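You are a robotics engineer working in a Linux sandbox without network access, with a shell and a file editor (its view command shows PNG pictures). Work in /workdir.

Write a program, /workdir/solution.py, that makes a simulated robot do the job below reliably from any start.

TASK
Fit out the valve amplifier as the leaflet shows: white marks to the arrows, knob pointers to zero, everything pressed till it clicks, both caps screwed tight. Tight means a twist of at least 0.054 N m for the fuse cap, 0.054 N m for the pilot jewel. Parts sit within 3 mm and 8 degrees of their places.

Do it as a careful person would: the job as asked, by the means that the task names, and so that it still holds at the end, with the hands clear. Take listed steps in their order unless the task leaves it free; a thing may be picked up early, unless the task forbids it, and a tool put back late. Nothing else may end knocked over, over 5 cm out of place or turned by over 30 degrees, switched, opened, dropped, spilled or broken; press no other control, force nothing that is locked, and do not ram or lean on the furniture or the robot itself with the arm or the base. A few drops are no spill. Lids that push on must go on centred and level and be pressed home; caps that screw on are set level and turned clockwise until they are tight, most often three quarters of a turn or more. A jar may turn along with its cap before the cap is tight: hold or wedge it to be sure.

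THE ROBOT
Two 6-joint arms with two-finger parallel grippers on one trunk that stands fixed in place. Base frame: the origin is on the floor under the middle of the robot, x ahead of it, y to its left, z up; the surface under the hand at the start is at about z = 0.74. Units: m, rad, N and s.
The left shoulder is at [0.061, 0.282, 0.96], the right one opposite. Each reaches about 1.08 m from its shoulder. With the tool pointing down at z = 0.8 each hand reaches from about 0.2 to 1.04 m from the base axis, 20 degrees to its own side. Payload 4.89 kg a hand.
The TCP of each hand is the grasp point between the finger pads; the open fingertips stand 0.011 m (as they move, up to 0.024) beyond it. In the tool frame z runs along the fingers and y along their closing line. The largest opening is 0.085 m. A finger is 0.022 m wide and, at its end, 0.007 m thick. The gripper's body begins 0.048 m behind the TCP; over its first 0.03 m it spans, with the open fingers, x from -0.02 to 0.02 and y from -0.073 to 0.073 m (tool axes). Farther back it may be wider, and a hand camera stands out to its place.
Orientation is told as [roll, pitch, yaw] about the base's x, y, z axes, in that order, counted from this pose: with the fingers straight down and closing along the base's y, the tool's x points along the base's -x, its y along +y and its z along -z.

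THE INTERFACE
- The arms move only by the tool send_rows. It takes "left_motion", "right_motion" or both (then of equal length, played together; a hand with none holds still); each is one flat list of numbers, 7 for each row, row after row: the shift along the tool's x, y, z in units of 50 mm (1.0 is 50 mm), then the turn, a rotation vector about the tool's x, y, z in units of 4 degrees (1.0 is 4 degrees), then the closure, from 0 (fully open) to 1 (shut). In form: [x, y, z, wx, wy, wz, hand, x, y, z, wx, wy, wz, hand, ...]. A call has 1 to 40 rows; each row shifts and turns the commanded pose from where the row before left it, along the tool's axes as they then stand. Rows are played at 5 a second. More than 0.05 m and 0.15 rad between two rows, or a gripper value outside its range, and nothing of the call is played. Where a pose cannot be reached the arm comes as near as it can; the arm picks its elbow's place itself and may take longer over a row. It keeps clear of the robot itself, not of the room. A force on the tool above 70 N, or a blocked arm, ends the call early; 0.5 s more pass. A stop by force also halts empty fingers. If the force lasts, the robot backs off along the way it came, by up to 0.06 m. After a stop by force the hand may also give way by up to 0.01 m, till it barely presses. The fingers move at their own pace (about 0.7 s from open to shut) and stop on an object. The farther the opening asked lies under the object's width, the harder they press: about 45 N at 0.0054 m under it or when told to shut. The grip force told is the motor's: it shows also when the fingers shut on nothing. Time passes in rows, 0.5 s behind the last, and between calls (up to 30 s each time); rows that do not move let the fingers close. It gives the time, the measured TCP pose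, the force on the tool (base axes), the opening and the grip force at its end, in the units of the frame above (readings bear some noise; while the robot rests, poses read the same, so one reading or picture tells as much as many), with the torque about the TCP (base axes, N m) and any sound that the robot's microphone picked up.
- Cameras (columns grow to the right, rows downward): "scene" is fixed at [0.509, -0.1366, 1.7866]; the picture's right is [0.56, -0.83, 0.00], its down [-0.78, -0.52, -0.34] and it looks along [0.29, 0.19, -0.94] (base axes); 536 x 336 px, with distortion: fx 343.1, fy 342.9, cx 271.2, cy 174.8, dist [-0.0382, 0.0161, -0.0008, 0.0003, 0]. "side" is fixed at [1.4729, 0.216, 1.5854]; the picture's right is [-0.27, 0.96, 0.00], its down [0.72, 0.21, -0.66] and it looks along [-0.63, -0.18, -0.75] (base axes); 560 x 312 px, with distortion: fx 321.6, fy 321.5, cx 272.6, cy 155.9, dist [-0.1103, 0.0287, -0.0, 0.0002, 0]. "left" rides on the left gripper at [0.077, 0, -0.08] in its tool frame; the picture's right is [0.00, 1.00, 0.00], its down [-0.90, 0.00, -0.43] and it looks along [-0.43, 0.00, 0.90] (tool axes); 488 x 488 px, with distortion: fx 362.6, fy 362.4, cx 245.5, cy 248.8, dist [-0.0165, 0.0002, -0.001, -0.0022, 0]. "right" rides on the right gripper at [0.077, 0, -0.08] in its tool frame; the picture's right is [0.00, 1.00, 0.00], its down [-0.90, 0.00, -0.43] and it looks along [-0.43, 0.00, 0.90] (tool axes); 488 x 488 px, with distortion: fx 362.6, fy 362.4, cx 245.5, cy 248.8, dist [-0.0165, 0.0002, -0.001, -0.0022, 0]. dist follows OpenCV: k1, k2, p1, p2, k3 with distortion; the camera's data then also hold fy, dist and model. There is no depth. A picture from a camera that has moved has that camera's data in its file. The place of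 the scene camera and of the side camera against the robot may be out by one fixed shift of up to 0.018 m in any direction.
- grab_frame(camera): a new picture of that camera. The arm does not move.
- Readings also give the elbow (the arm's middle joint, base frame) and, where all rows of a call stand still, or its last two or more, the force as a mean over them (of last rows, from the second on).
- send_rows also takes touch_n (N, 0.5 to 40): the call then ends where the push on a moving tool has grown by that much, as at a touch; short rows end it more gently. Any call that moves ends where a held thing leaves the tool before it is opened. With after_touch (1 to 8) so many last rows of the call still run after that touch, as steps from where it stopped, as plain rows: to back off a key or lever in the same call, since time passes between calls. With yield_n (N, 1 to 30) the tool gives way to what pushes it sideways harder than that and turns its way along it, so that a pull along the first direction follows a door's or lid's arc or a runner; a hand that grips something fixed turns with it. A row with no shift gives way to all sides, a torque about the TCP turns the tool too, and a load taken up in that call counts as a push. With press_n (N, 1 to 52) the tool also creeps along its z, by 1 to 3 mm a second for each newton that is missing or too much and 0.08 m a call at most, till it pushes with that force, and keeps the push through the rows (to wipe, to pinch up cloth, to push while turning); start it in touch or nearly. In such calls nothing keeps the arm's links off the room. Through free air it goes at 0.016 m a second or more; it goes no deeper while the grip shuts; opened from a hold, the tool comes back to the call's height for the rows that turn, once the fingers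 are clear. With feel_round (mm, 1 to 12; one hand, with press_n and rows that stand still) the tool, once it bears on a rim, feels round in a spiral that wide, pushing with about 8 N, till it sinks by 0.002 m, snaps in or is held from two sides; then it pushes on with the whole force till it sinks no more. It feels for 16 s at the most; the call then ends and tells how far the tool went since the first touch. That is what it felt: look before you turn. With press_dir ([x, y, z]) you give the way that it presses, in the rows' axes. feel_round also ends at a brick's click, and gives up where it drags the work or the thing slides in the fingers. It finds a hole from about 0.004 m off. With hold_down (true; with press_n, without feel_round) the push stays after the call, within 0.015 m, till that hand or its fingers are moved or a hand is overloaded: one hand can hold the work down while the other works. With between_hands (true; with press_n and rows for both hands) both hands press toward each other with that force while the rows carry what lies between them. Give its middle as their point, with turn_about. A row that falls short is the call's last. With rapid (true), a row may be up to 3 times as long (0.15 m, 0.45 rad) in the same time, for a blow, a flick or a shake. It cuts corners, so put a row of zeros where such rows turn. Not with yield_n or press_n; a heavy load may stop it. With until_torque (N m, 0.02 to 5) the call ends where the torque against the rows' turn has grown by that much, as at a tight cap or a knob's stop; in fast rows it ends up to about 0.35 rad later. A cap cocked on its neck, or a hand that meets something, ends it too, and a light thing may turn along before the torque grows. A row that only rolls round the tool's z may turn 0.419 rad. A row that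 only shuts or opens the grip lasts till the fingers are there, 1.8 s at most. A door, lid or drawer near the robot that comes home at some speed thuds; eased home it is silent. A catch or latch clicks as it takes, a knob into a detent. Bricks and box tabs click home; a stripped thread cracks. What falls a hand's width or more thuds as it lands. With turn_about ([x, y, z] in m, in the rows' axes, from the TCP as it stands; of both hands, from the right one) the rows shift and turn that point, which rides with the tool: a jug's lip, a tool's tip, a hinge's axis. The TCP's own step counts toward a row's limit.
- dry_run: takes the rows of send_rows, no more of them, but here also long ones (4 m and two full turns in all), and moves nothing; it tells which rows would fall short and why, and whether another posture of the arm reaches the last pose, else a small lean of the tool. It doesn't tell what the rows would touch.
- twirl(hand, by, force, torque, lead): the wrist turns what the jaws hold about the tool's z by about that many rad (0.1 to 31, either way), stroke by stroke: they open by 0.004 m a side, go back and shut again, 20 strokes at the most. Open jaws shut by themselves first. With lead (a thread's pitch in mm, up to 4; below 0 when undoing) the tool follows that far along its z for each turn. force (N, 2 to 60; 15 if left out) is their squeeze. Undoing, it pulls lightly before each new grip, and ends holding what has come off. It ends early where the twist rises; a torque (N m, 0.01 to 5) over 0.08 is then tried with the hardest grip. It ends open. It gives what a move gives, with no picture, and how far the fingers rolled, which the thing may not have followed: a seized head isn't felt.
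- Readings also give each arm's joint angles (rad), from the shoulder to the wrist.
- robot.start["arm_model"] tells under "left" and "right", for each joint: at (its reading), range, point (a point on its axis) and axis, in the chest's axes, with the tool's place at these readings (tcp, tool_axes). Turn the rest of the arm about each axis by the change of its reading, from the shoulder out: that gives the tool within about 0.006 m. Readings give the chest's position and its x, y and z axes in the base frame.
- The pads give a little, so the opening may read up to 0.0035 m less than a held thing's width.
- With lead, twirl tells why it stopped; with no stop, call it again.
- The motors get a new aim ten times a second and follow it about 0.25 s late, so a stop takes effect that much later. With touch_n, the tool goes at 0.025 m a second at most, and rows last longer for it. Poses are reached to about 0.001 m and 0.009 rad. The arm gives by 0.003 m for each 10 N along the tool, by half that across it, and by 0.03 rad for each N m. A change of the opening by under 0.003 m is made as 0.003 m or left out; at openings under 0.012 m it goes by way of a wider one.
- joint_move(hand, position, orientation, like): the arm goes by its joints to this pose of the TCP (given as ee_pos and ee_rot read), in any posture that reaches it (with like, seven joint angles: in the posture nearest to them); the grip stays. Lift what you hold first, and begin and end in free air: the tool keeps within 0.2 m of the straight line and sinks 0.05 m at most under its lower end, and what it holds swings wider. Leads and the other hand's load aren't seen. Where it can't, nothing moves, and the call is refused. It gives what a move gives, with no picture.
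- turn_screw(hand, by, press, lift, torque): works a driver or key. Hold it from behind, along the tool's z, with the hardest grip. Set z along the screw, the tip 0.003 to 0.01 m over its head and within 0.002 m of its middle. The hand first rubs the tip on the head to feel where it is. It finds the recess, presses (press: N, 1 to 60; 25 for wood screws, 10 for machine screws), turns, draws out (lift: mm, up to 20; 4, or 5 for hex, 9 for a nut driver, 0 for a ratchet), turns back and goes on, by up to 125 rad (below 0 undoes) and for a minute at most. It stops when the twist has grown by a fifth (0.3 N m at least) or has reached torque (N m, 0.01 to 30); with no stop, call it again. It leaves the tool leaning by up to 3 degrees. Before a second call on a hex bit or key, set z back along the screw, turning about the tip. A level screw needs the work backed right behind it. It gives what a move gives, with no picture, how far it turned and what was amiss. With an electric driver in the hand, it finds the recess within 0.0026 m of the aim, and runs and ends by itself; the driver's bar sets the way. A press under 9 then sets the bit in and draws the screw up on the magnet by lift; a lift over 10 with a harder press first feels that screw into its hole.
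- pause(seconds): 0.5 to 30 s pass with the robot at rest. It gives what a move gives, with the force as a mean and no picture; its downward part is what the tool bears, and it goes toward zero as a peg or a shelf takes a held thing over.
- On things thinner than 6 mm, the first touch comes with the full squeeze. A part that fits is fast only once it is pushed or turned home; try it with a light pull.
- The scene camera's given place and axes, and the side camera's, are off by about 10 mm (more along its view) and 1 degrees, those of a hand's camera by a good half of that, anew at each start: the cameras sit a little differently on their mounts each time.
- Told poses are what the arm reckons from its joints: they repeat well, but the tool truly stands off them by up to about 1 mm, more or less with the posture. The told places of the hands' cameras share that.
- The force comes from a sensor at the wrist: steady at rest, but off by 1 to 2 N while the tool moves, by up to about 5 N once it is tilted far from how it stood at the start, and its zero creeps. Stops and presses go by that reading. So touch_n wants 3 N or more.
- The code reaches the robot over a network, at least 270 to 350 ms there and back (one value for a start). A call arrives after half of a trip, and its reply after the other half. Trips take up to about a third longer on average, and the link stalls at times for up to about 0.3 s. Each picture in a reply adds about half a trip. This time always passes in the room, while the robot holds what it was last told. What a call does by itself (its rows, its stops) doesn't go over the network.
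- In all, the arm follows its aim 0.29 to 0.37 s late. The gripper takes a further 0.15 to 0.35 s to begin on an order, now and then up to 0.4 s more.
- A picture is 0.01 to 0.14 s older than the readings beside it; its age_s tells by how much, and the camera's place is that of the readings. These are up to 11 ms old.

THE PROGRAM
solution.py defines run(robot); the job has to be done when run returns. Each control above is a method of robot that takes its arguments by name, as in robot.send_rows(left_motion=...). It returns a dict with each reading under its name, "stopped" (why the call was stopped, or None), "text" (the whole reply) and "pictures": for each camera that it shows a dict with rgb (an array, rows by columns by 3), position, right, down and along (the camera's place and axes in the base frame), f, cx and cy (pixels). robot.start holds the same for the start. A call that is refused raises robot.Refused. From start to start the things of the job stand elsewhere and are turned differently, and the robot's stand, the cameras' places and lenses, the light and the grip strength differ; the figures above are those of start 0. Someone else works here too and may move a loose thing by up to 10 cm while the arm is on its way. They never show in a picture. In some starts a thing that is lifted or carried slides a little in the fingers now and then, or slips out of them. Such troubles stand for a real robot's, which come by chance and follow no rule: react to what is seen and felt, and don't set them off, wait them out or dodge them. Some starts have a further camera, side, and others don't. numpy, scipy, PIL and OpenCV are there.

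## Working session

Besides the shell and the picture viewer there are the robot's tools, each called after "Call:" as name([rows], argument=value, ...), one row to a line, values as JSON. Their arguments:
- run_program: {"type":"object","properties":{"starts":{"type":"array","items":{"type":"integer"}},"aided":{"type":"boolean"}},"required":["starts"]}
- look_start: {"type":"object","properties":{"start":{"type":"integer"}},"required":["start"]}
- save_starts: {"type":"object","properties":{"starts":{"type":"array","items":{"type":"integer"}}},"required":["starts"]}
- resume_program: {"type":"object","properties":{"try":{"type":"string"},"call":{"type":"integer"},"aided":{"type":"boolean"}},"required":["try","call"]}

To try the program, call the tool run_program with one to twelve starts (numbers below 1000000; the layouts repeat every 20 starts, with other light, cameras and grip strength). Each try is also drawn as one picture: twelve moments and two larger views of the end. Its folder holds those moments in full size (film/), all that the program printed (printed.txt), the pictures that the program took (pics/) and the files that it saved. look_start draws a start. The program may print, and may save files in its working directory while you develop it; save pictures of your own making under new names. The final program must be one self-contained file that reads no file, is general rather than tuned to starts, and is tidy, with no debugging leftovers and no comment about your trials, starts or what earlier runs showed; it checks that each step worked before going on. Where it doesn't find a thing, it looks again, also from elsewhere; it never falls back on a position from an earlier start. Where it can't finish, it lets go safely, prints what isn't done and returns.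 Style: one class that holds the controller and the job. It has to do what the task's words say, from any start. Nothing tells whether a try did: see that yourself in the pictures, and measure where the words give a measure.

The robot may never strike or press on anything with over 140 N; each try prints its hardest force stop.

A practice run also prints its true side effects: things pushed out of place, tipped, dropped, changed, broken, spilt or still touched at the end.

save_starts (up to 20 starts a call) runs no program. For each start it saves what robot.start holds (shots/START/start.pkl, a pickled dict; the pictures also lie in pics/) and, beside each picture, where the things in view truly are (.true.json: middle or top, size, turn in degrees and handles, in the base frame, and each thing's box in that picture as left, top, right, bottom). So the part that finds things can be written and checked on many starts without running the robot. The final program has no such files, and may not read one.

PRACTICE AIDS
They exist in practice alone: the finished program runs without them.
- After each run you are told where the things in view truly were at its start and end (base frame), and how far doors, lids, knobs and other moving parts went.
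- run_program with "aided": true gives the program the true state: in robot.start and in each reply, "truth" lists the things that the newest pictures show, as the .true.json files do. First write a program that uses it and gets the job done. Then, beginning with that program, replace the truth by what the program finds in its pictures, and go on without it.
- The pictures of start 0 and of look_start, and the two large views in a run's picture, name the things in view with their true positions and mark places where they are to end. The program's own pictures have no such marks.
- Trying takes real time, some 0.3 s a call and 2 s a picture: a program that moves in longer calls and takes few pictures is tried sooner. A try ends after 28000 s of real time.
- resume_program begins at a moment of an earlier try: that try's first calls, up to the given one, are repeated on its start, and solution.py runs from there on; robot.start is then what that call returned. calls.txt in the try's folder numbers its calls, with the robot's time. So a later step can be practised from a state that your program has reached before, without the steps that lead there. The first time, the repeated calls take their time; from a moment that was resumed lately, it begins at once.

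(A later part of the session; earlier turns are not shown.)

```bash
cd /workdir; sed -n 1,380p src/e_main.py
```

```text
class Fitter:
    """Works one hand at a time. A step that goes wrong raises RuntimeError and is tried afresh."""

    def __init__(self, robot):
        self.robot = robot
        self.reply = robot.start
        self.arms = robot.start["arm_model"]
        self.chest = 1000 * np.array(robot.start["chest position"]), np.array(robot.start["chest axes"])
        self.hand = None
        self.aim = None
        self.opening = FULL_OPENING
        self.clicked = False
        self.sight = {}       # for each hand: the amplifier's pose, the camera's seat and its colour gains
        self.loose, self.fitted = [], []
        self.stands = []      # the parts as they stood at first
        self.racks = []
        self.earlier = []     # views of the table before the work, without the parts
        self.held = None      # the part in the hand, in the tool frame
        self.home = None      # the same part where it was taken from
        self.trail = None     # where the part that was last handled should be
        self.random = np.random.default_rng(0)

    # ------------------------------------------------------------ readings and plain moves

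    def reading(self, name):
        return np.array(self.reply[f"{self.hand}_{name}"])

    def pose(self):
        axes = Rotation.from_euler("xyz", self.reading("ee_rot")).as_matrix() @ FINGERS_DOWN
        return 1000 * self.reading("ee_pos"), axes

    def width(self):
        return 1000 * float(self.reading("width"))

    def note(self, reply):
        """Take in the robot's reply."""
        before = self.held and middle_of(self.in_hand())
        self.reply = reply
        heard = [line for line in reply["text"].splitlines() if line.startswith("heard")]
        self.clicked |= any(sound in line for line in heard for sound in ("snap", "click"))
        if self.held and self.width() < self.held.width - 3.5:
            lost, self.held, self.aim = self.in_hand(), None, self.pose()
            back = before - middle_of(lost)
            self.trail = middle_of(lost) + unit(back) * min(np.linalg.norm(back) / 2, 100)
            raise RuntimeError(f"the {lost.kind} slipped out of the fingers")

    def play(self, rows, **options):
        closure = float(np.clip(1 - self.opening / FULL_OPENING, 0, 1))
        motion = [float(value) for row in rows for value in (*row, closure)]
        self.note(self.robot.send_rows(**{f"{self.hand}_motion": motion}, **options))
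        return self.reply["stopped"]

    def slide(self, position, axes=None, pace=45.0, turn_pace=8.0, **options):
        """Move in a straight line; tells why the robot stopped short, if it did."""
        start, start_axes = self.aim
        axes = start_axes if axes is None else axes
        first, last = attitude(start_axes), attitude(axes)
        angle = np.hypot(*(last - first)[:2]) + abs(last - first)[2]
        count = int(max(np.linalg.norm(position - start) / pace, angle / turn_pace)) + 1
        way = turning(first, last, np.linspace(0, 1, count + 1))
        rows = [np.r_[(position - start) / count @ now / 50, Rotation.from_matrix(now.T @ then).as_rotvec(degrees=True) / 4]
                for now, then in zip(way, way[1:])]
        self.aim = position, axes
        for done in range(0, count, 40):
            stopped = self.play(rows[done:done + 40], **options)
            if stopped or "out of reach" in self.reply["text"]:
                self.aim = self.pose()
                return stopped or "out of reach"
        return None

    def move(self, position, axes=None, **options):
        """Move through free air, and make up for what the commanded pose has drifted."""
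        axes = self.aim[1] if axes is None else axes
        for _ in range(2):
            stopped = self.slide(position, axes, **options)
            if stopped:
                raise RuntimeError(f"the {self.hand} hand was stopped: {stopped}")
            got, got_axes = self.pose()
            if np.linalg.norm(got - position) < 1.0 and Rotation.from_matrix(got_axes.T @ axes).magnitude() < 0.01:
                return
            self.aim = got, got_axes

    def rise(self, height):
        self.move(self.aim[0] + height * UP, pace=15)

    def set_opening(self, opening):
        self.opening = opening
        self.play([np.zeros(6)])

    def press(self, force, rows=8, **options):
        """Push straight down, whatever the tool's lean."""
        down = [float(value) for value in -UP @ self.aim[1]]
        self.play([np.zeros(6)] * rows, press_n=force, press_dir=down, **options)
        self.aim = self.pose()

    # ------------------------------------------------------------ finding the way

    @property
    def chassis(self):
        return self.sight[self.hand].chassis

    @property
    def board(self):
        return self.chassis[2] - PANEL_HEIGHT

    def reaches(self, position, axes):
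        """Whether the arm gets the tool there, with its wrist clear of the room."""
        origin, chest = self.chest
        wrist = wrist_places(self.arms[self.hand], chest @ (position - origin), chest @ axes)
        return wrist is not None and (self.hand not in self.sight or self.gap(np.c_[origin + wrist @ chest, (70, 70)]) > 0)

    def blocks(self, points):
        """For each point and each fixed block: how far beside it and how far above it the point lies."""
        boxes = [(-2000, 2000, -2000, 2000, -PANEL_HEIGHT - BOARD_THICKNESS), (*BOARD, -PANEL_HEIGHT), (*CHASSIS, 0),
                 (*LEAFLET, 200), *self.racks, *[(*box, TRANSFORMER_TOP) for box in TRANSFORMERS]]
        posts = [(*at, radius, SOCKET_TOP) for radius, places in ((14.5, SOCKETS), (4, SHAFTS), (9, (FUSE_HOLDER, PILOT)))
                 for at in places]
        local = (points[..., None, :3] - self.chassis[:3]) @ turn(UP, self.chassis[3])
        (x, y, z), (x0, x1, y0, y1, top), (px, py, radius, height) = np.moveaxis(local, -1, 0), zip(*boxes), zip(*posts)
        beside = outside(np.maximum(x0 - x, x - x1), np.maximum(y0 - y, y - y1)), np.hypot(x - px, y - py) - radius
        return np.concatenate(beside, -1), z - (top + height)

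    def gap(self, balls, without=None):
        """The least room between these balls (in the last two axes) and all that stands on the table."""
        room = outside(*self.blocks(balls)).min(-1)
        for part in self.loose + self.fitted:
            if part is not without:
                room = np.minimum(room, distance_to(part, balls[..., :3]))
        return (room - balls[..., 3]).min(-1)

    def balls(self, position, axes, width=None):
        """The hand at this pose as balls: with this opening, or else as it is now, with what it holds."""
        balls = hand_balls(width or max(self.width(), self.opening))
        if self.held and not width:
            balls = np.vstack([balls, part_balls(self.held)])
        return placed(balls, position, axes)

    def travel(self, goal, goal_axes):
        """Go there by the shortest way that is in reach and keeps clear: straight, or up, across and down."""
        lifts = np.arange(0, 120, 3)
        if lift := lifts[np.argmax(self.gap(self.balls(self.aim[0] + np.outer(lifts, UP), self.aim[1])) > 0)]:
            self.rise(lift)
        start, start_axes = self.aim
        ways = [[start, start, goal, goal]]
        for height in max(start[2], goal[2]) + np.arange(0, 200, 15):
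            for limit in (max(start[0], goal[0]) - back for back in (0, 40, 80, 130)):
                ways.append([start, *(np.array([min(end[0], limit), end[1], height]) for end in (start, goal)), goal])
        first, last = attitude(start_axes), attitude(goal_axes)
        ends = [(end, self.gap(self.balls(end, axes))) for end, axes in ((start, start_axes), (goal, goal_axes))]
        best = None
        for way in sorted(ways, key=lambda way: np.linalg.norm(np.diff(way, axis=0), axis=1).sum()):
            lengths = np.linalg.norm(np.diff(way, axis=0), axis=1) / 15 + (0, np.linalg.norm(last - first) / 10, 0)
            stages = np.concatenate([leg + np.linspace(0, 1, 2 + int(length)) for leg, length in enumerate(lengths)])
            places = np.column_stack([np.interp(stages, range(4), track) for track in np.transpose(way)])
            turns = np.array(turning(first, last, (stages - 1).clip(0, 1)))
            wanted = np.min([room - 1 + 0.2 * np.linalg.norm(places - end, axis=1) for end, room in ends], 0)
            lack = (np.minimum(wanted, 14) - self.gap(self.balls(places, turns))).max()
            tests = np.searchsorted(stages, (1, 2, 1.33, 1.67))
            if (not best or lack < best[0] - 2) and all(map(self.reaches, places[tests], turns[tests])):
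                best = lack, way
                if lack <= 0:
                    break
        if not best or best[0] > 10:
            raise RuntimeError(f"the {self.hand} hand has no clear way to {goal.round()}")
        for corner, axes in zip(best[1][1:], (start_axes, goal_axes, goal_axes)):
            if np.linalg.norm(corner - self.aim[0]) > 0.1 or not np.allclose(axes, self.aim[1], atol=0.002):
                self.move(corner, axes)

    def within_reach(self, position, yaw):
        """That pose with the fingers down if the hand reaches it, else one further back and leant forward."""
        for back in range(0, 400, 15):
            pose = position - (back, 0, 0), tool_axes(yaw, min(back / 3, 30))
            if self.reaches(*pose):
                return pose
        raise RuntimeError(f"the {self.hand} hand cannot get near {position.round()}")

    def park(self):
        rest = np.array([600, 400 * HANDS[self.hand], TABLE + 280]), tool_axes()
        (self.travel if self.hand in self.sight else self.move)(*rest)

    def use(self, hand):
        if hand != self.hand:
            if self.hand:
                self.park()
            self.hand = hand
            self.aim, self.opening = self.pose(), self.width()

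    # ------------------------------------------------------------ looking

    def look(self):
        picture = self.robot.grab_frame(camera=self.hand)["pictures"][self.hand]
        sight = self.sight.get(self.hand)
        view = remounted(make_view(picture, sight.gain), sight.mount) if sight else make_view(picture)
        hide_fingers(view, *self.pose(), self.width())
        return view

    def rough_chassis(self):
        """Guesses at the amplifier's pose: from the fixed cameras, then from the hand's, high over the table."""
        level, yaws = TABLE + 58, np.arange(-90, 91, 6.0)
        for camera in ("scene", "side"):
            if camera in self.robot.start["pictures"]:
                view = make_view(self.robot.grab_frame(camera=camera)["pictures"][camera])
                yield match_chassis(view, (780, 0, level), 260, yaws)[1]
        for y in (0, 150, -150):
            self.move(*self.within_reach(np.array([740, y, TABLE + 350]), 0))
            yield match_chassis(self.look(), (800, y, level), 160, yaws)[1]

    def find_amplifier(self):
        """Find the amplifier, and from its sockets and dials how this hand's camera sits."""
        side = HANDS[self.hand]
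        for rough in self.rough_chassis():
            self.move(*self.within_reach(on_panel(rough, (-70, 20 * side, 230)), 0))
            views = [self.look()]
            score, chassis = match_chassis(views[0], rough[:3], 70, rough[3] + np.arange(-8, 9, 2.0))
            if score < 0.35:
                continue
            for x, y, yaw, lean in ((-20, 30, 100, 0), (-20, 120, 0, 0), (-20, 30, -100, 0), (-40, -50, 0, 15), (-95, 30, 0, 32)):
                pose = on_panel(chassis, (x, y * side, 122 - lean * 0.7)), tool_axes(yaw * side, lean)
                if self.reaches(*pose):
                    self.move(*pose)
                    views.append(self.look())
            chassis, mount, agreeing = calibrate(views, chassis)
            if agreeing >= 6 * max(len(views), 4):
                gain = white_balance([remounted(view, mount) for view in views], chassis)
                self.sight[self.hand] = Record(chassis=chassis, mount=mount, gain=gain)
                return
        raise RuntimeError("the amplifier was not found")

    def follow_amplifier(self):
        """See whether the board has been pushed; if so, all that stands on it has gone along."""
        views = self.look_round(on_panel(self.chassis, (-40, 0, 0)), 260)
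        chassis, _, agreeing = calibrate(views, self.chassis)
        yaw = chassis[3] - self.chassis[3]
        rotation = turn(UP, yaw)
        shift = (chassis[:3] - rotation @ self.chassis[:3]) * (1, 1, 0)
        if agreeing >= 12 and np.linalg.norm((chassis - self.chassis) * (1, 1, 0, 3)) > 2:
            for sight in self.sight.values():
                sight.chassis = np.r_[rotation @ sight.chassis[:3] + shift, sight.chassis[3] + yaw]
            for parts in (self.loose, self.fitted, self.stands):
                parts[:] = [carried(part, rotation, shift) for part in parts]

    def area(self, x, y):
        return on_panel(self.sight["right"].chassis, (x, y, 30 - PANEL_HEIGHT))

    def survey(self):
        """Look over this hand's half of the table; note the parts that stand there, and their racks."""
        middle, side = (self.area(x, y * HANDS[self.hand]) for x, y in AREAS)
        self.earlier += self.look_round(middle, 300)
        views, found = self.look_round(side, 300), []
        self.earlier += views
        for kind, way in HANDLING.items():
            guess = Record(kind=kind, foot=np.r_[side[:2], self.board + way.level], axis=UP, sunk=way.sunk, mark=None)
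            found += search_part([guess], views, (210, 140), 3 + sum(step[0] == kind for step in STEPS))
        for part in sorted(found, key=lambda part: -part.score):
            if part.score > 0.15 and part.kind in self.missing() \
                    and self.gap(np.array([(*(part.foot + 20 * UP), 0)])) > 0.7 * extent(part.kind)[2]:
                self.loose.append(self.with_mark(part, views))
                self.stands.append(moved(part))
        self.racks = []
        for stand in self.stands:
            for view in self.earlier:
                hide_part(view, stand)
            way = HANDLING[stand.kind]
            x, y, _ = (stand.foot - self.chassis[:3]) @ turn(UP, self.chassis[3])
            if half := 22 if way.level else 14 if way.sunk else 0:
                self.racks.append((x - half, x + half, y - 35, y + 35, way.level + way.sunk - PANEL_HEIGHT))

    def with_mark(self, part, views):
        return moved(part, mark=read_mark(part, views) if part.kind in MARKS else None)

    def missing(self):
        """The kinds of which not all parts are accounted for."""
        return list(Counter(step[0] for step in STEPS) - Counter(part.kind for part in self.loose + self.fitted))

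    def forget(self, part):
        self.loose = [other for other in self.loose if other is not part]
        self.trail = middle_of(part)

    def look_round(self, point, distance):
        """Views of the point from all sides that the hand can get to."""
        views = []
        for yaw, leans in ((0, (25, 35)), *[(yaw, (0, 15, 30)) for yaw in (60, 120, 0, -60, -120)]):
            poses = [(point - axes @ (CAMERA_AT + (distance + further) * CAMERA_LOOKS), axes)
                     for lean in leans for axes in [turn([0, 1, 0], -lean) @ tool_axes(yaw)] for further in (0, 40, 80)]
            for pose in poses:
                if self.gap(self.balls(*pose, FULL_OPENING)) > 15 and self.reaches(*pose):
                    self.travel(*pose)
                    if self.opening < FULL_OPENING:
                        self.set_opening(FULL_OPENING)
                    views.append(self.look())
                    break
        return views

    def hide_known(self, views, seat):
        """Strike the known parts out of the views; those that have gone from their places are forgotten."""
        for part in self.loose + self.fitted:
            facing = [view for view in views if sample(view.free, project(view, middle_of(part)[None]))[0] > 0.5]
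            fit = fit_part(part, facing, np.eye(3)) if len(facing) > 2 else None
            if fit and fit.score < 0.09 and any(part is other for other in self.loose):
                self.loose = [other for other in self.loose if other is not part]
            elif np.linalg.norm((part.foot - seat.foot)[:2]) > 10:
                for view in views:
                    hide_part(view, fit if fit and fit.score > 0.09 else part)

    def locate(self, kind, views, point, reach, count):
        """The likeliest poses of a part that may lie any way within `reach` of the point."""
        _, high, radius = extent(kind)
        spreads = np.array([(1, 1, 1), (1, 1, 1), (1, 1, 0.1), (1, 1, 0.1), (0.05, 0.05, 1)])
        axes = unit(self.random.normal(size=(count, 3)) * spreads[np.arange(count) % len(spreads)])
        middles = point + np.multiply(reach, self.random.uniform(-1, 1, (count, 3)))
        for batch in np.array_split(middles, 40):
            beside, above = self.blocks(batch)
            batch[:, 2] -= np.where(beside < 0, above, np.inf).min(1)
        middles[:, 2] += abs(axes[:, 2]) * high / 2 + np.hypot(*axes.T[:2]) * radius + self.random.uniform(-14, 18, count)

        def possible(poses):
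            room = self.gap(np.c_[poses[:, :3], np.zeros(len(poses))][:, None])
            return (room > 0.6 * radius - 3) & (room < high / 2 + 15)

        return search_fallen(kind, np.hstack([middles, axes]), views, possible)

    def examine(self, part, seat):
        """A close look at a part from all sides: its best pose, upright if that fits about as well."""
        views = self.look_round(middle_of(part), 200)
        if len(views) < 2:
            return moved(part, score=0)
        self.hide_known(views, seat)
        fits = [fit_freely(part, views), *self.locate(part.kind, views, middle_of(part), 30, 60000)]
        best = max(fits, key=lambda fit: fit.score)
        if abs(best.axis[2]) > 0.85:
            half = extent(part.kind)[1] / 2
            straight = [fit_part(moved(best, foot=middle_of(best) - half * axis, axis=axis), views, 2 * np.eye(3))
                        for axis in (UP, -UP)]
            best = max(zip((1, 1.2, 1.12), [best] + straight), key=lambda pair: pair[0] * pair[1].score)[1]
        return self.with_mark(best, views)

    def search(self, point, seat):
        """Look round the point for all missing parts, however they lie."""
        self.use(self.hand_for(point))
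        views = self.look_round(point, 300)
        self.hide_known(views, seat)
        compared = [view for view in views if discount(view, self.earlier)]
        views, enough = (compared, 0.14) if len(compared) > 1 else (views, 0.22)
        for kind in self.missing() if len(views) > 1 else ():
            leads = self.locate(kind, views, point, (240, 150, 0), 500000)
            leads += [fit_part(moved(place, kind=kind), views, np.diag([1, 1, 3]))
                      for place in self.stands + [seat] if place.kind == kind]
            leads, found = sorted(leads, key=lambda lead: -lead.score), []
            for lead in leads:
                new = all(np.linalg.norm(middle_of(lead) - middle_of(other)) > 25 for other in found + self.loose)
                if new and lead.score > 0.7 * enough and len(found) < 3 and all(other.score < 0.2 for other in found):
                    part = self.examine(lead, seat)
                    found.append(moved(part, score=np.sqrt(part.score * fit_freely(part, views, 0.5).score)))
            best = max(found, key=lambda part: part.score, default=None)
            if best and best.score > enough:
                self.loose.append(best)
                for view in views:
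                    hide_part(view, best)

    def find(self, seat):
        """The nearest loose part for this seat. Missing parts are sought first, from where one was last."""
        if self.trail is not None:
            for areas in (AREAS, FURTHER_AREAS):
                points = [self.area(x, y * side) for x, y in areas for side in (1, -1)]
                for point in sorted(points, key=lambda point: np.linalg.norm(point - self.trail)):
                    if self.missing():
                        self.search(point, seat)
            self.trail = None
        parts = [part for part in self.loose if part.kind == seat.kind]
        if not parts:
            raise LookupError(f"no {seat.kind} was found")
        return min(parts, key=lambda part: np.linalg.norm(part.foot - seat.foot))

    def hand_for(self, place):
        return "left" if place[1] > self.chassis[1] else "right"

    # ------------------------------------------------------------ taking a part
```

```bash
cd /workdir; sed -n 381,720p src/e_main.py
```

```text
    def in_hand(self):
        position, axes = self.pose()
        return carried(self.held, axes, position)

    def holding_at(self, place):
        """The tool's pose that has the held part like `place`, its mark included."""
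        rotation = turn(swing(place.tool @ self.held.axis, place.axis), 1) @ place.tool
        if self.held.mark is not None and place.mark is not None:
            rotation = turn(UP, bearing(place.mark) - bearing(rotation @ self.held.mark)) @ rotation
        return place.foot - rotation @ self.held.foot, rotation

    def plan_fitting(self, part, seat):
        """A grip on an upright part with which it can go straight into its seat, or None."""
        way = HANDLING[part.kind]
        if part.axis[2] < 0.995 or (part.mark is None) != (seat.mark is None):
            return None
        change = 0 if part.mark is None else wrap(bearing(seat.mark) - bearing(part.mark))
        options = []
        for lean in way.lean + np.array([0, 5, 10, 20]):
            for yaw in np.arange(-130, 131, 10):
                end_yaw = 0 if part.mark is None else wrap(yaw + change)
                ends = [(part.foot + way.grip * UP, tool_axes(yaw, lean)),
                        (seat.foot + way.grip * UP, tool_axes(end_yaw, lean))]
                room = min(self.gap(self.balls(*ends[0], way.width + 14), part),
                           self.gap(self.balls(*ends[1], way.width + 8), part) + 3)
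                if room > 0 and abs(end_yaw) <= 50:
                    options.append((2 * lean + abs(end_yaw) + 0.3 * abs(yaw) + 15 * max(2.5 - room, 0), ends))
        for _, ends in sorted(options, key=lambda option: option[0]):
            if all(self.reaches(position + lift * UP, axes) for position, axes in ends for lift in (0, 55)):
                return Record(position=ends[0][0], axes=ends[0][1], width=way.width, opening=way.width + 14,
                              place=moved(seat, tool=ends[1][1]))
        return None

    def resting_places(self, part):
        """Where the part could be put by: the nearest free places to stand it, and the nearest to lay it."""
        way, (_, high, radius) = HANDLING[part.kind], extent(part.kind)
        spots = [on_panel(self.chassis, (-155, y, -PANEL_HEIGHT)) for y in range(-350, 351, 50) if y]
        holes = [stand.foot for stand in self.stands
                 if HANDLING[stand.kind].level == way.level and (way.level or stand.kind == part.kind)]

        def free(places, room):
            places = [place for place in places
                      if all(distance_to(other, place + 10 * UP) > room for other in self.loose if other is not part)]
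            return sorted(places, key=lambda place: np.linalg.norm(place - part.foot))[:4]

        standing = free(holes, radius) if way.level or way.sunk else free(spots, 50)
        beside = [spot for spot in spots if not standing or self.hand_for(spot) == self.hand_for(standing[0])]
        lying = [(spot + radius * UP - high / 2 * axis, axis) for spot in free(beside, 70)[:2] for axis in heading((125, -125))]
        return [(foot, UP) for foot in standing] + lying

    def free_grips(self, part):
        """Grips on the part for which the hand has room; the fingertips may just touch what it lies on."""
        batches = []
        for _ in range(150):
            grips = random_grips(part, 500, self.random)
            room = self.gap(placed(hand_balls(grips.opening), grips.position + 2 * UP, grips.axes))
            grips.cost -= 15 * room.clip(None, 3.5)
            batches.append(vars(pick(grips, room > 0)))
        return Record(**{name: np.concatenate([batch[name] for batch in batches]) for name in batches[0]})

    def plan_moving(self, part, seat, moves):
        """A grip, and a place where it leaves the part handier for fitting; None if there are none.

        The more `moves` the part has had, the more it is worth to stand it up rather than lay it down.
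        """
        grips, places, count = self.free_grips(part), np.array(self.resting_places(part)), 100000
        if not len(grips.cost) or not len(places):
            return None
        grips = pick(grips, self.random.integers(len(grips.cost), size=count))
        feet, axes = places[self.random.integers(len(places), size=count)].transpose(1, 0, 2)
        flat = axes[:, 2] < 0.5
        tip = self.random.choice((90, -90), count) * flat
        yaw = np.where(flat, wrap(bearing(axes.T) + 90 - tip), self.random.uniform(-140, 140, count))
        lean = wrap(bearing(-(part.axis @ grips.axes).T[::-2]) - tip)
        tools = tool_axes(yaw, lean)
        turns = tools @ grips.axes.transpose(0, 2, 1)
        positions = feet + np.einsum("nij,nj->ni", turns, grips.position - part.foot)
        costs = grips.cost + (170 + 300 * moves) * flat + lean ** 2 / 80 + 0.1 * (abs(yaw) + np.linalg.norm(feet - part.foot, axis=1))
        if seat.mark is not None:
            hidden = UP if abs(part.axis[2]) < 0.7 else seat.mark
            marks = turns @ (-hidden if part.mark is None else part.mark)
            costs += 0.6 * np.where(flat, 0, abs(wrap(bearing(marks.T) - bearing(seat.mark))))
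        order = np.flatnonzero(abs(lean) < 60)
        for batch in np.array_split(order[np.argsort(costs[order])], 150):
            room = self.gap(placed(hand_balls(grips.width[batch] + 8), positions[batch] + 2 * UP, tools[batch]), part)
            ranks = np.argsort(costs[batch] - 6 * room.clip(None, 6))
            for k in batch[ranks[room[ranks] > 0]][:8]:
                ends = (grips.position[k], grips.axes[k]), (positions[k], tools[k])
                way_in = grips.position[k] + np.outer(range(15, 120, 15), way_out(grips.axes[k]))
                if self.gap(placed(hand_balls(grips.opening[k]), way_in, grips.axes[k])).min() > 0 \
                        and all(self.reaches(position + lift * UP, tool) for position, tool in ends for lift in (0, 60)):
                    sunk = HANDLING[part.kind].sunk * (not flat[k])
                    return moved(pick(grips, k), place=moved(part, foot=feet[k], axis=axes[k], mark=None, sunk=sunk, tool=tools[k]))
        return None

    def check(self, part, slack):
        """The part as the hand's camera now shows it."""
        views = [self.look()]
        fit = self.with_mark(fit_part(part, views, np.diag([slack, slack, 0.3])), views)
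        if fit.score < 0.08 or np.linalg.norm(fit.foot - part.foot) > 3 * slack:
            self.forget(part)
            raise RuntimeError(f"the {part.kind} is no longer where it was")
        return moved(fit, mark=part.mark if fit.mark is None else fit.mark)

    def take(self, part, plan):
        """Grip a part as planned and lift it, with a look from over it and one with the fingers round it."""
        back = way_out(plan.axes)
        top = max(part.foot[2], part.foot[2] + extent(part.kind)[1] * part.axis[2])
        above = max(top + 32 - plan.position[2], 35) * back
        self.set_opening(plan.opening)
        self.travel(plan.position + above, plan.axes)
        seen = self.check(part, 2.5)
        position = plan.position + seen.foot - part.foot
        vars(part).update(foot=seen.foot, mark=seen.mark)
        self.move(position + above)
        if self.slide(position, pace=10, touch_n=6) and (self.aim[0] - position) @ back > 3:
            self.forget(part)
            raise RuntimeError(f"the fingers met something on their way to the {part.kind}")
        self.check(part, 1.5)
        self.forget(part)
        self.set_opening(0)
        if not -4 < self.width() - plan.width < 7:
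            raise RuntimeError(f"the fingers did not close on the {part.kind}")
        position, axes = self.pose()
        self.home = moved(part, tool=axes)
        self.held = moved(carried(part, axes.T, -position @ axes), sunk=-99, width=self.width())
        self.held.foot[1] = 0
        self.rise(25)

    def inspect(self):
        """See how the part sits in the fingers, as it may have slid or tilted."""
        position, axes = self.pose()
        views = [self.look()]
        part = self.in_hand()
        sight = unit(middle_of(part) - views[0].origin)
        across = np.cross(axes[:, 1], sight)
        slid = fit_part(part, views, [2 * across, 0.3 * axes[:, 1]])
        tilted = fit_part(part, views, [2 * across, 1.5 * axes[:, 1], 1.5 * sight], 3 * crosswise(part.axis))
        fit = self.with_mark(tilted if MARKS.get(part.kind) is STRIPE and tilted.score > 1.3 * slid.score else slid, views)
        if fit.score > 0.05:
            fit.mark = part.mark if fit.mark is None else fit.mark
            self.held = carried(fit, axes.T, -position @ axes)

    def release(self):
        """Take the push off, open the fingers and draw them up over the part; gives the part as it was left."""
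        self.press(1, rows=4)
        part, self.held = self.in_hand(), None
        self.trail = middle_of(part)
        self.set_opening(part.width + 8)
        self.rise(max(part.foot[2] + extent(part.kind)[1] * part.axis[2] + 32 - self.aim[0][2], 30))
        return part

    # ------------------------------------------------------------ fitting a part

    def hover(self, place):
        """Bring the held part just over its place, looking until it hangs true."""
        lifts = np.arange(place.sunk + 7, 120)
        column = np.array([[(*(place.foot + lift * UP), 0)] for lift in lifts])
        lift = lifts[np.argmax(self.gap(column) > 6)] - extent(place.kind)[0]
        over = moved(place, foot=place.foot + lift * UP)
        self.travel(*self.holding_at(over))
        for _ in range(3):
            self.inspect()
            position, axes = self.holding_at(over)
            change = np.linalg.norm(position - self.aim[0]) + 30 * Rotation.from_matrix(axes.T @ self.aim[1]).magnitude()
            self.move(position, axes)
            if change < 2.5:
                break

    def height_over(self, place):
        return self.in_hand().foot[2] - place.foot[2]

    def lower(self, place):
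        """Lower the held part until it touches."""
        self.slide(self.aim[0] - (self.height_over(place) + 3) * UP, pace=2.5, touch_n=3)

    def set_down(self, place):
        """Put the held part by, feeling for the hole if it rests on the rim; gives the part as it was left."""
        for _ in range(3):
            self.hover(place)
            self.lower(place)
            if self.height_over(place) > 4 and place.axis[2] > 0.995:
                self.press(6, feel_round=4)
                self.lower(place)
            if self.height_over(place) < 4 or place.axis[2] < 0.995:
                break
            self.rise(15)
        return moved(self.release(), sunk=place.sunk)

    def insert(self, seat):
        """Press the held part home: till it clicks or, the fuse, down to the holder's floor."""
        kind = seat.kind

        def home():
            return self.clicked or kind == "fuse" and self.height_over(seat) < 2.5

        for reach in (3, 3, 4, 4):
            self.hover(seat)
            self.clicked = False
            self.lower(seat)
            if self.height_over(seat) > 4.5:
                self.press(HANDLING[kind].push, feel_round=reach)
            for more in (0, 4, 7):
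                if not home() and self.height_over(seat) < 9:
                    self.press(HANDLING[kind].push + more)
            if home():
                self.release()
                return
            self.press(1, rows=4)
            self.rise(15)
        raise RuntimeError(f"the {kind} would not go home")

    def screw_on(self, seat):
        """Set the held cap on its thread and turn it until it is tight."""
        for _ in range(4):
            self.hover(seat)
            self.lower(seat)
            self.press(HANDLING[seat.kind].push, feel_round=2)
            if self.height_over(seat) < 6.5:
                break
            self.rise(15)
        else:
            raise RuntimeError(f"the {seat.kind} would not sit on its thread")
        self.press(3, rows=4)
        self.held = None
        for _ in range(5):
            self.note(self.robot.twirl(hand=self.hand, by=8, force=15, torque=0.07, lead=1.5))
            self.aim, self.opening = self.pose(), self.width()
            if self.reply["stopped"] and self.tighten():
                self.rise(35)
                return
        raise RuntimeError(f"the {seat.kind} would not tighten")

    def twist(self):
        """The mean torque on the hand about the vertical, in N m."""
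        self.note(self.robot.pause(seconds=1))
        return self.reading("torque")[2]

    def tighten(self):
        """Turn the cap between the fingers on, a little at a time; tells whether it bore the twist."""
        self.move(self.aim[0], tool_axes(40))
        free, opening = self.twist(), self.opening
        self.set_opening(0)
        for _ in range(20):
            self.slide(self.aim[0], turn(UP, -4) @ self.aim[1], turn_pace=1)
            if tight := self.twist() - free > 2 * TIGHT:
                break
        self.set_opening(opening)
        return tight

    def confirm(self, seat):
        """See that the part stands in its seat with its mark the right way; if not, it counts as loose."""
        views = [self.look()]
        part = self.with_mark(fit_part(seat, views, np.diag([0.7, 0.7, 0.3]), crosswise(UP)), views)
        if part.score < 0.05:
            raise RuntimeError(f"the {seat.kind} is not in its seat")
        if part.mark is not None and abs(wrap(bearing(part.mark) - bearing(seat.mark))) > 4.5:
            self.loose.append(part)
            raise RuntimeError(f"the mark of the {seat.kind} points the wrong way")
        return part

    def fit(self, kind, place, height):
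        """One step of the leaflet. A part that lies awkwardly is first put by in a handier way."""
        def seat():
            mark = heading(self.chassis[3] + (ZERO if "knob" in kind else ARROW)) if kind in MARKS else None
            return Record(kind=kind, foot=on_panel(self.chassis, (*place, height)), axis=UP, sunk=0, mark=mark)

        for moves in range(6):
            part = self.find(seat())
            self.use(self.hand_for(middle_of(part)))
            if plan := self.plan_fitting(part, seat()):
                self.take(part, plan)
                (self.screw_on if kind in CAPS else self.insert)(plan.place)
                self.fitted.append(self.confirm(seat()))
                return
            if not (plan := self.plan_moving(part, seat(), moves)):
                self.use("left" if self.hand == "right" else "right")
                plan = self.plan_moving(part, seat(), moves)
            if not plan:
                self.forget(part)
                break
            self.take(part, plan)
            part = self.examine(self.set_down(plan.place), seat())
            if part.score > 0.17:
                self.loose.append(part)
        raise RuntimeError(f"no grip on the {kind} would do")

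    def let_go(self):
        """Put back what is held or, failing that, put it down where it is; then draw the hand clear."""
        try:
            if self.held:
                self.set_down(moved(self.home, mark=None))
        except RuntimeError as setback:
            print(f"Setback: {setback}.")
        if self.held:
            self.slide(self.aim[0] - 200 * UP, pace=4, touch_n=4)
            self.release()
        self.set_opening(max(self.opening, self.width() + 8))
        self.slide(self.aim[0] + 40 * UP, pace=15)

    def persist(self, step):
        """Do a step, and try it afresh after each setback."""
        for setbacks in range(8):
            try:
                if setbacks:
                    self.let_go()
                    self.follow_amplifier()
                return self.fit(*step)
            except RuntimeError as setback:
                print(f"Setback: {setback}.")
        raise RuntimeError("too many setbacks")

    def work(self):
        try:
            for hand in HANDS:
                self.use(hand)
            for hand in ("right", "left"):
                self.use(hand)
                self.find_amplifier()
                self.survey()
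            self.trail = self.chassis[:3]
            for step in STEPS:
                self.persist(step)
            print("The amplifier is fitted out.")
        except (RuntimeError, LookupError, self.robot.Refused) as reason:
            print(f"Stopped: {reason}. Not fitted:", ", ".join(step[0] for step in STEPS[len(self.fitted):]))
        for action in (self.let_go, self.park):
            try:
                action()
            except (RuntimeError, self.robot.Refused) as reason:
                print(f"The hand could not be drawn clear: {reason}.")


def run(robot):
    Fitter(robot).work()
```

```bash
cd /workdir; for f in devtail.py inject.py ed.py ev.sh mv.py rv.py ex.py dv.py big.py; do echo "#### $f"; cat $f; done; ls runs | tail -30
```

```text
#### devtail.py


# ======== development wrapper (not part of the final program)
import pickle as _pickle, time as _time, traceback as _tb, builtins as _bi
_LOG=open('log.txt','w')
def _log(*a): _bi.print(*a,file=_LOG); _LOG.flush()
def print(*a): _bi.print(*a); _log('PRINT',*a)
np.set_printoptions(precision=1,suppress=True,linewidth=250)
_REC=[]; _RECF=open('rec.pkl','wb')
class _Proxy:
    def __init__(s,r): s._r=r; s.start=r.start; s.Refused=r.Refused; s.n=0
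    def __getattr__(s,name):
        def call(**k):
            assert s.n<1150,'call cap'
            r=getattr(s._r,name)(**k); s.n+=1; _pickle.dump((name,k,r),_RECF); _REC[:]=_REC[-2:]+[(name,k,r)]
            h=_F.hand
            if name=='grab_frame': _log(f'  {s.n} look {k["camera"]}'); return r
            opt={a:b for a,b in k.items() if 'motion' not in a and a not in('press_dir','hand')}
            txt=[l.replace('; the commanded pose is now the measured one','')[:110] for l in r['text'].split('\n') if not l.startswith(('left_','right_','chest','clock','left joints','right joints'))]
            if h+'_ee_pos' in r: _log(f"  {s.n} t={r['clock']:.0f} {h[0]} {name[:5]}{len(k.get(h+'_motion',[]))//7} {opt or ''} p={np.array(r[h+'_ee_pos'])*1000} r={np.degrees(r[h+'_ee_rot'])} F={np.array(r[h+'_wrist_force'])} Tz={r[h+'_torque'][2]} w={r[h+'_width']*1000:.1f} {txt or ''}")
            return r
        return call
def _d(p):
    if isinstance(p,Record) and hasattr(p,'kind'): return f"<{p.kind} {p.foot} ax{p.axis*100} m{'-' if p.mark is None else round(float(bearing(p.mark)),1)} s{getattr(p,'score',0):.2f}>"
    return '' if isinstance(p,(list,dict,Record)) else str(p).replace('\n','')
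def _true(p):
    T=[r['truth'] for n,k,r in _REC[-3:] if n=='grab_frame' and 'truth' in r]
    if not T: return ''
    lo,hi,_=extent(p.kind); c=p.foot+p.axis*(lo+hi)/2
    t=min(T[-1],key=lambda t:np.linalg.norm(np.array(t['centre'])*1000-c)+99*(p.kind.split()[-1][:4] not in t['name']),default=None)
    return f"TRUE {t['name'][:9]} d{np.array(t['centre'])*1000-c} mark {wrap(t['yaw']+(240 if 'knob' in p.kind else 270))} tilt {t['tilt']}" if t else ''
_cal=calibrate; _CAL=[0]
def calibrate(*a): _CAL[0]=_cal(*a); return _CAL[0]
def _wrap(name):
    f=getattr(Fitter,name)
    def g(self,*a,**k):
        t=_time.process_time()
        if name not in('inspect','check','travel','locate','plan_fitting'): _log(name.upper(),*map(_d,a))
        r=f(self,*a,**k)
        if name=='inspect': p=self.in_hand(); _log('INSPECT',_d(p),'tool',self.held.foot,_true(p))
        if name=='confirm': _log('CONFIRMED',_d(r),r.foot-a[0].foot,_true(r))
        if name in('check','examine'): _log(name.upper()+'ED',_d(r),_true(r))
        if name=='locate': [_log('   lead',_d(p),_true(p)) for p in r[:3]]
        if name=='follow_amplifier': _log('   chassis',self.chassis,_CAL[0][0],_CAL[0][2])
        if name=='search': _log('   missing',self.missing(),'last',*map(_d,self.loose[-1:]))
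        if name.startswith('plan') and r and (name=='plan_moving'): _log('   plan',r.position,attitude(r.axes),'w%.0f'%r.width,_d(r.place),attitude(r.place.tool))
        if name.startswith('plan') and not r: _log('   no plan')
        if name=='survey' and self.hand=='left': [_log('   loose',_d(p)) for p in self.loose]
        if name=='find_amplifier': _log('   ',self.chassis.round(2).tolist(),self.sight[self.hand].mount,self.sight[self.hand].gain)
        if _time.process_time()-t>3 and name!='fit': _log(f'   ({name} cpu {_time.process_time()-t:.0f})')
        return r
    setattr(Fitter,name,g)
for _n in ('fit','take','inspect','check','survey','find_amplifier','hover','release','let_go','travel','set_down','confirm','tighten','search','examine','locate','plan_moving','plan_fitting','follow_amplifier'):
    if hasattr(Fitter,_n): _wrap(_n)
def run(robot):
    global _F
    _pickle.dump(robot.start,_RECF); _F=Fitter(_Proxy(robot))
    try: _F.work()
    except Exception: _log(_tb.format_exc()); _bi.print(_tb.format_exc()[-600:])
    finally:
        import resource; _log('cpu',_time.process_time(),'MB',resource.getrusage(0).ru_maxrss//1000); _RECF.close()
#### inject.py

# ---- dev: let go of chosen parts on their way
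_ARMED=[None]
def _seed(F): return int(abs(np.sum(F.robot.start['pictures']['scene']['rgb'],dtype=np.int64)))
_play=Fitter.play
def _play2(self,rows,**o):
    if _ARMED[0] is not None and self.held and not o:
        c=np.cumsum([50*np.linalg.norm(r[:3]) for r in rows])
        if c[-1]<_ARMED[0]: _ARMED[0]-=c[-1]
        else:
            k=int(np.argmax(c>=_ARMED[0])); _ARMED[0]=None; _log('INJECT',k,len(rows))
            rows=list(rows[:k+4]); rows+=[np.zeros(6)]*(k+7-len(rows)); op=1-(self.held.width+7)/85
            motion=[float(v) for i,row in enumerate(rows) for v in (*row,op if k<=i else 1.0)]
            self.robot.send_rows(**{f'{self.hand}_motion':motion})
            r=self.robot.send_rows(**{f'{self.hand}_motion':[0.]*6+[1.]}); self.note(r); return r['stopped']
    return _play(self,rows,**o)
Fitter.play=_play2
_persist=Fitter.persist; _RNG=[]
def _persist2(F,step):
    if not _RNG: _RNG.append(np.random.default_rng(_seed(F))); _RNG.append(set(_RNG[0].choice(20,_NDROPS,replace=False))); _RNG.append(0)
    rng,drops,i=_RNG; _RNG[2]+=1
    _ARMED[0]=(rng.uniform(10,100) if rng.random()<0.6 else rng.uniform(100,330)) if i in drops else None
    return _persist(F,step)
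Fitter.persist=_persist2
_NDROPS=4
#### ed.py
def sub(f,a,b,n=1):
    f=f if '.' in f else [p for p in __import__('glob').glob('src/*.py') if p[4]==f][0]
    s=open(f).read(); assert s.count(a)>=1,(f,a); open(f,'w').write(s.replace(a,b) if n==0 else s.replace(a,b,n))
def between(f,a,b,new):
    f=f if '.' in f else [p for p in __import__('glob').glob('src/*.py') if p[4]==f][0]
    s=open(f).read(); i=s.index(a); j=s.index(b,i); open(f,'w').write(s[:i]+new+s[j:])
#### ev.sh
#!/bin/bash
# events of a step:  ev.sh run start "kind" [width] 
grep -v "^  [0-9]" runs/$1_start$2/log.txt | awk -v a="$3" '/^FIT/{on=index($0,a)} on' | grep -v -E "^TRAVEL|cpu|^HOVER|^RELEASE|^CONFIRM |^LET_GO|^PLAN_MOV|no plan|^EXAMINE |^TAKE|^SET_DOWN|^INJECT" | awk '/lead/{n++; if(n>1)next} !/lead/{n=0} 1' | sed -E 's/(power|preamp) valve|input transformer//; s/PRINT Setback/!!/; s/ mark / m/; s/TRUE [a-z ]+ d/T/; s/EXAMINEED/EXD/; s/CHECKED/CHK/; s/\. / /g; s/\.\]/]/g; s/^(SEARCH [^]]*\]).*/\1/' | ./sl.sh ${4:-140}
#### mv.py
# when do things move that are not being handled
from rv import *
import sys
for s in sys.argv[2:]:
    st,R=rec(sys.argv[1],int(s)); seen=[]
    for n,(name,k,r) in enumerate(R,1):
        if name!='grab_frame': continue
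        ds=[]
        for t in r.get('truth',[]):
            c=np.array(t['centre'])*1000; m=[q for q in seen if q[0]==t['name'] and np.linalg.norm(q[1]-c)<20]
            if m:
                if np.linalg.norm((c-m[0][1])[:2])>1.5 and n-m[0][2]<30: ds.append((t['name'][:8],(c-m[0][1]).round().tolist(),m[0][2]))
                m[0][1:]=[c,n]
            else: seen.append([t['name'],c,n])
        if len(ds)>1: print(s,n,ds[:3])
    rec.cache_clear()
#### rv.py
# views from rec.pkl of dev runs
from dv import *
@functools.lru_cache(1)
def rec(run,s):
    f=open(f'runs/{run}_start{s}/rec.pkl','rb'); st=pickle.load(f); R=[]
    if isinstance(st,tuple): return st
    try:
        while True: R.append(pickle.load(f))
    except Exception: return st,R
def sights(run,s):
    import re
    out=[]
    for l in open(f'runs/{run}_start{s}/log.txt'):
        m=re.match(r'\s+\[([-\d\., ]+)\] \[([-\d\. ]+)\] \[([-\d\. ]+)\]',l)
        if m: out.append(Record(chassis=np.array(m[1].split(','),float),mount=np.array(m[2].split(),float),gain=np.array(m[3].split(),float)))
    return out
@functools.lru_cache(40)
def calib(run,s):
    import os
    f=f'runs/{run}_start{s}/sight.pkl'
    if os.path.exists(f): return pickle.load(open(f,'rb'))
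    st,R=rec(run,s); out={}
    # numbers of the looks in FIND_AMPLIFIER
    cur=None; groups=[]
    for l in open(f'runs/{run}_start{s}/log.txt'):
        if l.startswith('FIND_AMP'): cur=[]; groups.append(cur)
        elif l.startswith(('SURVEY','FIT')): cur=None
        elif cur is not None and (' look left' in l or ' look right' in l): cur.append(int(l.split()[0]))
    for g,sg in zip(groups,sights(run,s)):
        vs=[rview(run,s,n,raw=True) for n in g]; h=vs[0].hand
        ch,mount,_=calibrate(vs,sg.chassis)
        out[h]=Record(chassis=ch,mount=mount,gain=white_balance([remounted(v,mount) for v in vs],ch))
    pickle.dump(out,open(f,'wb')); return out
def rview(run,s,n,raw=False):
    st,R=rec(run,s)
    while R[n-1][0]!='grab_frame': n-=1
    name,k,r=R[n-1]; h=k['camera']
    state=next(x[2] for x in R[:n][::-1]+[(0,0,st)] if h+'_ee_pos' in x[2])
    if raw: v=make_view(r['pictures'][h])
    else: sg=calib(run,s)[h]; v=remounted(make_view(r['pictures'][h],sg.gain),sg.mount)
    v.hand=h; v.truth=r.get('truth',[])
    v.tcp=1000*np.array(state[h+'_ee_pos']); v.tool=Rotation.from_euler('xyz',state[h+'_ee_rot']).as_matrix()@FINGERS_DOWN; v.width=1000*state[h+'_width']
    hide_fingers(v,v.tcp,v.tool,v.width); return v
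#### ex.py
# examine groups of a dev run
from rv import *
import re,sol
def parse(t):
    m=re.search(r'<([a-z ]+) \[([^\]]+)\] ax\[([^\]]+)\] m\S+ s([\d.]+)>',t)
    return Record(kind=m[1],foot=np.array(m[2].split(),float),axis=unit(np.array(m[3].split(),float)),sunk=0,mark=None,score=float(m[4]))
def groups(run,s,tag='EXAMINE'):
    out=[];cur=None
    for l in open(f'runs/{run}_start{s}/log.txt'):
        if l.startswith(tag+' '): cur=[]
        elif cur is not None and (' look left' in l or ' look right' in l): cur.append(int(l.split()[0]))
        elif l.startswith('EXAMINEED') and cur is not None: out.append((cur,parse(l),l.strip())); cur=None
    return out
def early(run,s):
    ns=[]
    for l in open(f'runs/{run}_start{s}/log.txt'):
        if l.startswith('FIT'): break
        if ' look left' in l or ' look right' in l: ns.append(int(l.split()[0]))
    return ns
_b=sol.blend; last=[]
def blend2(v,c): r=_b(v,c); last.append(r); del last[:-2]; return r
sol.blend=blend2
def outline(p,v): return project(v,p.foot+appearance(p,v,60).edges)
def strip(p,vs,size=150): return row([crop(v,[middle_of(p)+d*(extent(p.kind)[1]*0.6+5) for d in np.vstack([np.eye(3),-np.eye(3)])],size,[(outline(p,v),(255,0,255))],pad=4) for v in vs])
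#### dv.py
from sol import *
import pickle,functools
np.set_printoptions(precision=2,suppress=True,linewidth=200)
M=pickle.load(open('mounts.pkl','rb'))
@functools.lru_cache(2)
def shots(run,s): return pickle.load(open(f'runs/{run}_start{s}/shots.pkl','rb'))
def view(run,s,i):
    t,h,r=shots(run,s)[i]; v=remounted(make_view(r['pictures'][h],M[s,h][2]),M[s,h][1]); v.tag=t; v.hand=h; v.truth=r.get('truth',[])
    st=r['state']; v.tcp=1000*np.array(st[h+'_ee_pos']); v.tool=Rotation.from_euler('xyz',st[h+'_ee_rot']).as_matrix()@FINGERS_DOWN; v.width=1000*st[h+'_width']
    if 'hide_fingers' in globals(): hide_fingers(v,v.tcp,v.tool,v.width)
    return v
def rgb(im): return np.uint8((np.exp(im)-20).clip(0,255))
def elev(v,foot,h0,h1,half,ppm=6,grid=5):
    foot=np.array(foot,float); d=unit((foot-v.origin)*[1,1,0]); side=np.array([d[1],-d[0],0])
    t=(np.arange(-half*ppm,half*ppm)+0.5)/ppm; zz=h1-(np.arange((h1-h0)*ppm)+0.5)/ppm
    X=foot+t[None,:,None]*side+zz[:,None,None]*UP; im=rgb(sample(v.image,project(v,X))).copy()
    for z in range(int(np.ceil(h0/grid))*grid,h1+1,grid):
        y=int((h1-z)*ppm)
        if z%10==0: cv2.putText(im,str(z),(0,y+4),0,0.4,(255,0,255),1)
        for k in range(-(half//grid)*grid,half+1,grid): cv2.circle(im,(int((k+half)*ppm),y),1,(255,0,255) if k else (0,255,0),-1)
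    return im
def row(ims):
    H=max(i.shape[0] for i in ims); return np.hstack([np.pad(i,((0,H-i.shape[0]),(0,0),(0,0))) for i in ims])
def col(ims):
    W=max(i.shape[1] for i in ims); return np.vstack([np.pad(i,((0,0),(0,W-i.shape[1]),(0,0))) for i in ims])
def grid(ims,n): return col([row(ims[i:i+n]) for i in range(0,len(ims),n)])
def show(im,n='a'): cv2.imwrite(f'v/{n}.png',im[...,::-1])
def crop(v,pts,size=240,marks=(),pad=8):
    uv=project(v,np.array(pts,float)).reshape(-1,2); c=(uv.min(0)+uv.max(0))/2; half=(uv.max(0)-uv.min(0)).max()/2+pad
    k=size/2/half; t=-(np.arange(size)+0.5-size/2)/k
    px=np.stack(np.broadcast_arrays(c[0]+t[None],c[1]+t[:,None]),-1)
    im=rgb(cv2.remap(v.image,np.float32(px),None,cv2.INTER_CUBIC)).copy()
    im[sample(v.free,px)<0.5]//=np.uint8([1,2,2])
    for m,colr in marks:
        for p in np.reshape(m,(-1,2)):
            q=size/2-0.5-(p-c)*k; cv2.circle(im,tuple(np.int32(q*8)),8,colr,-1,cv2.LINE_AA,3)
    return im
TRUE=[('power valve',925,265,764.5),('power valve',925,335,764.5),('rectifier',925,405,764.5),('input transformer',840,335,764.5),('can',840,265,764.5),('can',840,405,764.5),
('preamp valve',925,-225,764.5),('preamp valve',925,-295,764.5),('preamp valve',925,-365,764.5),('shield',840,-225,748.5),('shield',840,-295,748.5),('shield',840,-365,748.5),
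('bulb',758,265,748.5),('fuse',758,335,748.5),('jewel',690,300,748.5),('fuse cap',690,370,748.5),('red knob',760,-365,748.5),('cream knob',760,-225,748.5),('cream knob',690,-260,748.5),('black knob',760,-295,748.5)]
#### big.py
import sys,re,numpy as np
for s in sys.argv[2:]:
    L=open(f'runs/{sys.argv[1]}_start{s}/log.txt').read().split('\n'); tag=''
    for l in L:
        if l and l[0]!=' ' and not l.startswith(('TRAVEL','CHECK','INSPECT')): tag=re.sub(r'\s+',' ',l)[:60]
        m=re.search(r'F=\[([^\]]+)\]',l)
        if m:
            F=np.array(m[1].split(),float)
            if (np.linalg.norm(F)>9 and 'press_n' not in l) or np.hypot(*F[:2])>9: print(s,tag,'|',re.sub(r'\s+',' ',l)[:135])
016_start100
016_start101
016_start102
016_start103
016_start104
016_start105
016_start106
016_start107
016_start108
016_start109
016_start110
016_start111
017_start0
017_start4
018_start0
018_start1
018_start2
018_start3
018_start4
018_start5
018_start6
018_start7
019_start0
019_start1
019_start10
019_start3
019_start4
019_start5
019_start8
019_start9
```

```bash
cd /workdir; for s in 0 4 8 3; do echo "== $s"; awk '/^FIT/{exit} 1' runs/019_start$s/log.txt | grep -E "look|SURVEY|loose <(fuse|bulb)" | tr '\n' ';' | sed 's/  */ /g'; echo; done; sed -n '/def survey/,/def with_mark/p' src_old1/e_main.py; grep -h "loose <fuse \[" runs/018_*/log.txt runs/017*/log.txt
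```

```text
== 0
 2 look scene; 4 look right; 6 look right; 8 look right; 10 look right; 12 look right; 15 look right;SURVEY; 17 look right; 19 look right; 21 look right; 23 look right; 25 look right; 27 look right; 30 look right; 33 look right; 35 look right; 37 look right; 39 look right; 41 look right; 43 look scene; 46 look left; 48 look left; 50 look left; 52 look left; 54 look left; 57 look left;SURVEY; 60 look left; 62 look left; 65 look left; 67 look left; 69 look left; 71 look left; 73 look left; 76 look left; 78 look left; 80 look left; 82 look left; 85 look left; loose <fuse cap [691. 369.8 748. ] ax[ 0. 0. 100.] m- s0.51>; loose <bulb [758.6 264.7 748.2] ax[ 0. 0. 100.] m- s0.31>;
== 4
 3 look scene; 5 look right; 7 look right; 9 look right; 12 look right; 14 look right; 16 look right;SURVEY; 18 look right; 21 look right; 23 look right; 25 look right; 27 look right; 29 look right; 31 look right; 35 look right; 37 look right; 39 look right; 41 look right; 45 look right; 47 look scene; 50 look left; 52 look left; 55 look left; 57 look left; 60 look left; 62 look left;SURVEY; 64 look left; 66 look left; 68 look left; 70 look left; 72 look left; 74 look left; 76 look left; 79 look left; 81 look left; 83 look left; 85 look left; 88 look left; loose <fuse cap [689.5 369.8 748.4] ax[ 0. 0. 100.] m- s0.45>; loose <bulb [757.1 264.7 748.6] ax[ 0. 0. 100.] m- s0.29>;
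== 8
 2 look scene; 4 look right; 6 look right; 8 look right; 10 look right; 12 look right; 14 look right;SURVEY; 16 look right; 18 look right; 20 look right; 22 look right; 24 look right; 26 look right; 28 look right; 31 look right; 34 look right; 36 look right; 38 look right; 41 look right; 44 look scene; 46 look left; 48 look left; 51 look left; 53 look left; 55 look left; 57 look left;SURVEY; 60 look left; 63 look left; 65 look left; 67 look left; 69 look left; 71 look left; 74 look left; 77 look left; 79 look left; 82 look left; 84 look left; 86 look left; loose <fuse cap [689.1 369.5 747.8] ax[ 0. 0. 100.] m- s0.43>; loose <bulb [757. 264.6 748.3] ax[ 0. 0. 100.] m- s0.25>;
== 3
 3 look scene; 5 look right; 7 look right; 9 look right; 11 look right; 13 look right; 15 look right;SURVEY; 17 look right; 20 look right; 22 look right; 24 look right; 26 look right; 28 look right; 30 look right; 32 look right; 34 look right; 36 look right; 38 look right; 40 look right; 42 look scene; 44 look left; 47 look left; 50 look left; 53 look left; 56 look left; 59 look left;SURVEY; 63 look left; 66 look left; 68 look left; 70 look left; 72 look left; 74 look left; 76 look left; 78 look left; 80 look left; 82 look left; 84 look left; 87 look left; loose <fuse cap [690.3 369.4 748.6] ax[ 0. 0. 100.] m- s0.55>; loose <bulb [757.5 264.4 749. ] ax[ 0. 0. 100.] m- s0.30>; loose <fuse [758.4 334.7 749.1] ax[ 0. 0. 100.] m- s0.17>;
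    def survey(self, x, y, kinds):
        """Look over the table round (x, y) and note where parts of these kinds stand."""
        views = []
        self.opening = FULL_OPENING if self.gap(self.balls(*self.aim, FULL_OPENING)) > 10 else self.opening
        for dx, dy, yaw in ((-90, 0, 0), (-10, 30, -30), (-10, -30, 30), (50, 0, 0)):
            self.travel(*self.within_reach(np.array([x + dx, y + dy, self.board + 205]), yaw))
            if self.opening < FULL_OPENING:
                self.set_opening(FULL_OPENING)
            views.append(self.look())
        reach = np.array([210, 140])
        self.loose = [part for part in self.loose
                      if part.kind not in kinds or (abs(part.foot[:2] - (x, y)) > reach).any()]
        found = []
        for kind in kinds:
            way = HANDLING[kind]
            guess = Record(kind=kind, foot=np.array([x, y, self.board + way.level]), axis=UP, sunk=way.sunk, mark=None)
            found += search_part([guess], views, reach, 3 + sum(step[0] == kind for step in STEPS))
        for part in sorted(found, key=lambda part: -part.score):
            if part.score > 0.13 and self.gap(np.array([(*(part.foot + 20 * UP), 0)])) > 0.7 * extent(part.kind)[2]:
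                self.loose.append(self.with_mark(part, views))

    def with_mark(self, part, views):
   loose <fuse [759.2 335.1 749.3] ax[  0.   0. 100.] m- s0.15>
   loose <fuse [758.  336.3 749. ] ax[  0.   0. 100.] m- s0.19>
   loose <fuse [758.6 335.2 748.1] ax[  0.   0. 100.] m- s0.18>
   loose <fuse [758.5 334.6 749.3] ax[  0.   0. 100.] m- s0.16>
   loose <fuse [760.  336.2 749.7] ax[  0.   0. 100.] m- s0.19>
   loose <fuse [759.  334.5 748.4] ax[  0.   0. 100.] m- s0.20>
   loose <fuse [758.1 335.3 749.1] ax[  0.   0. 100.] m- s0.17>
```

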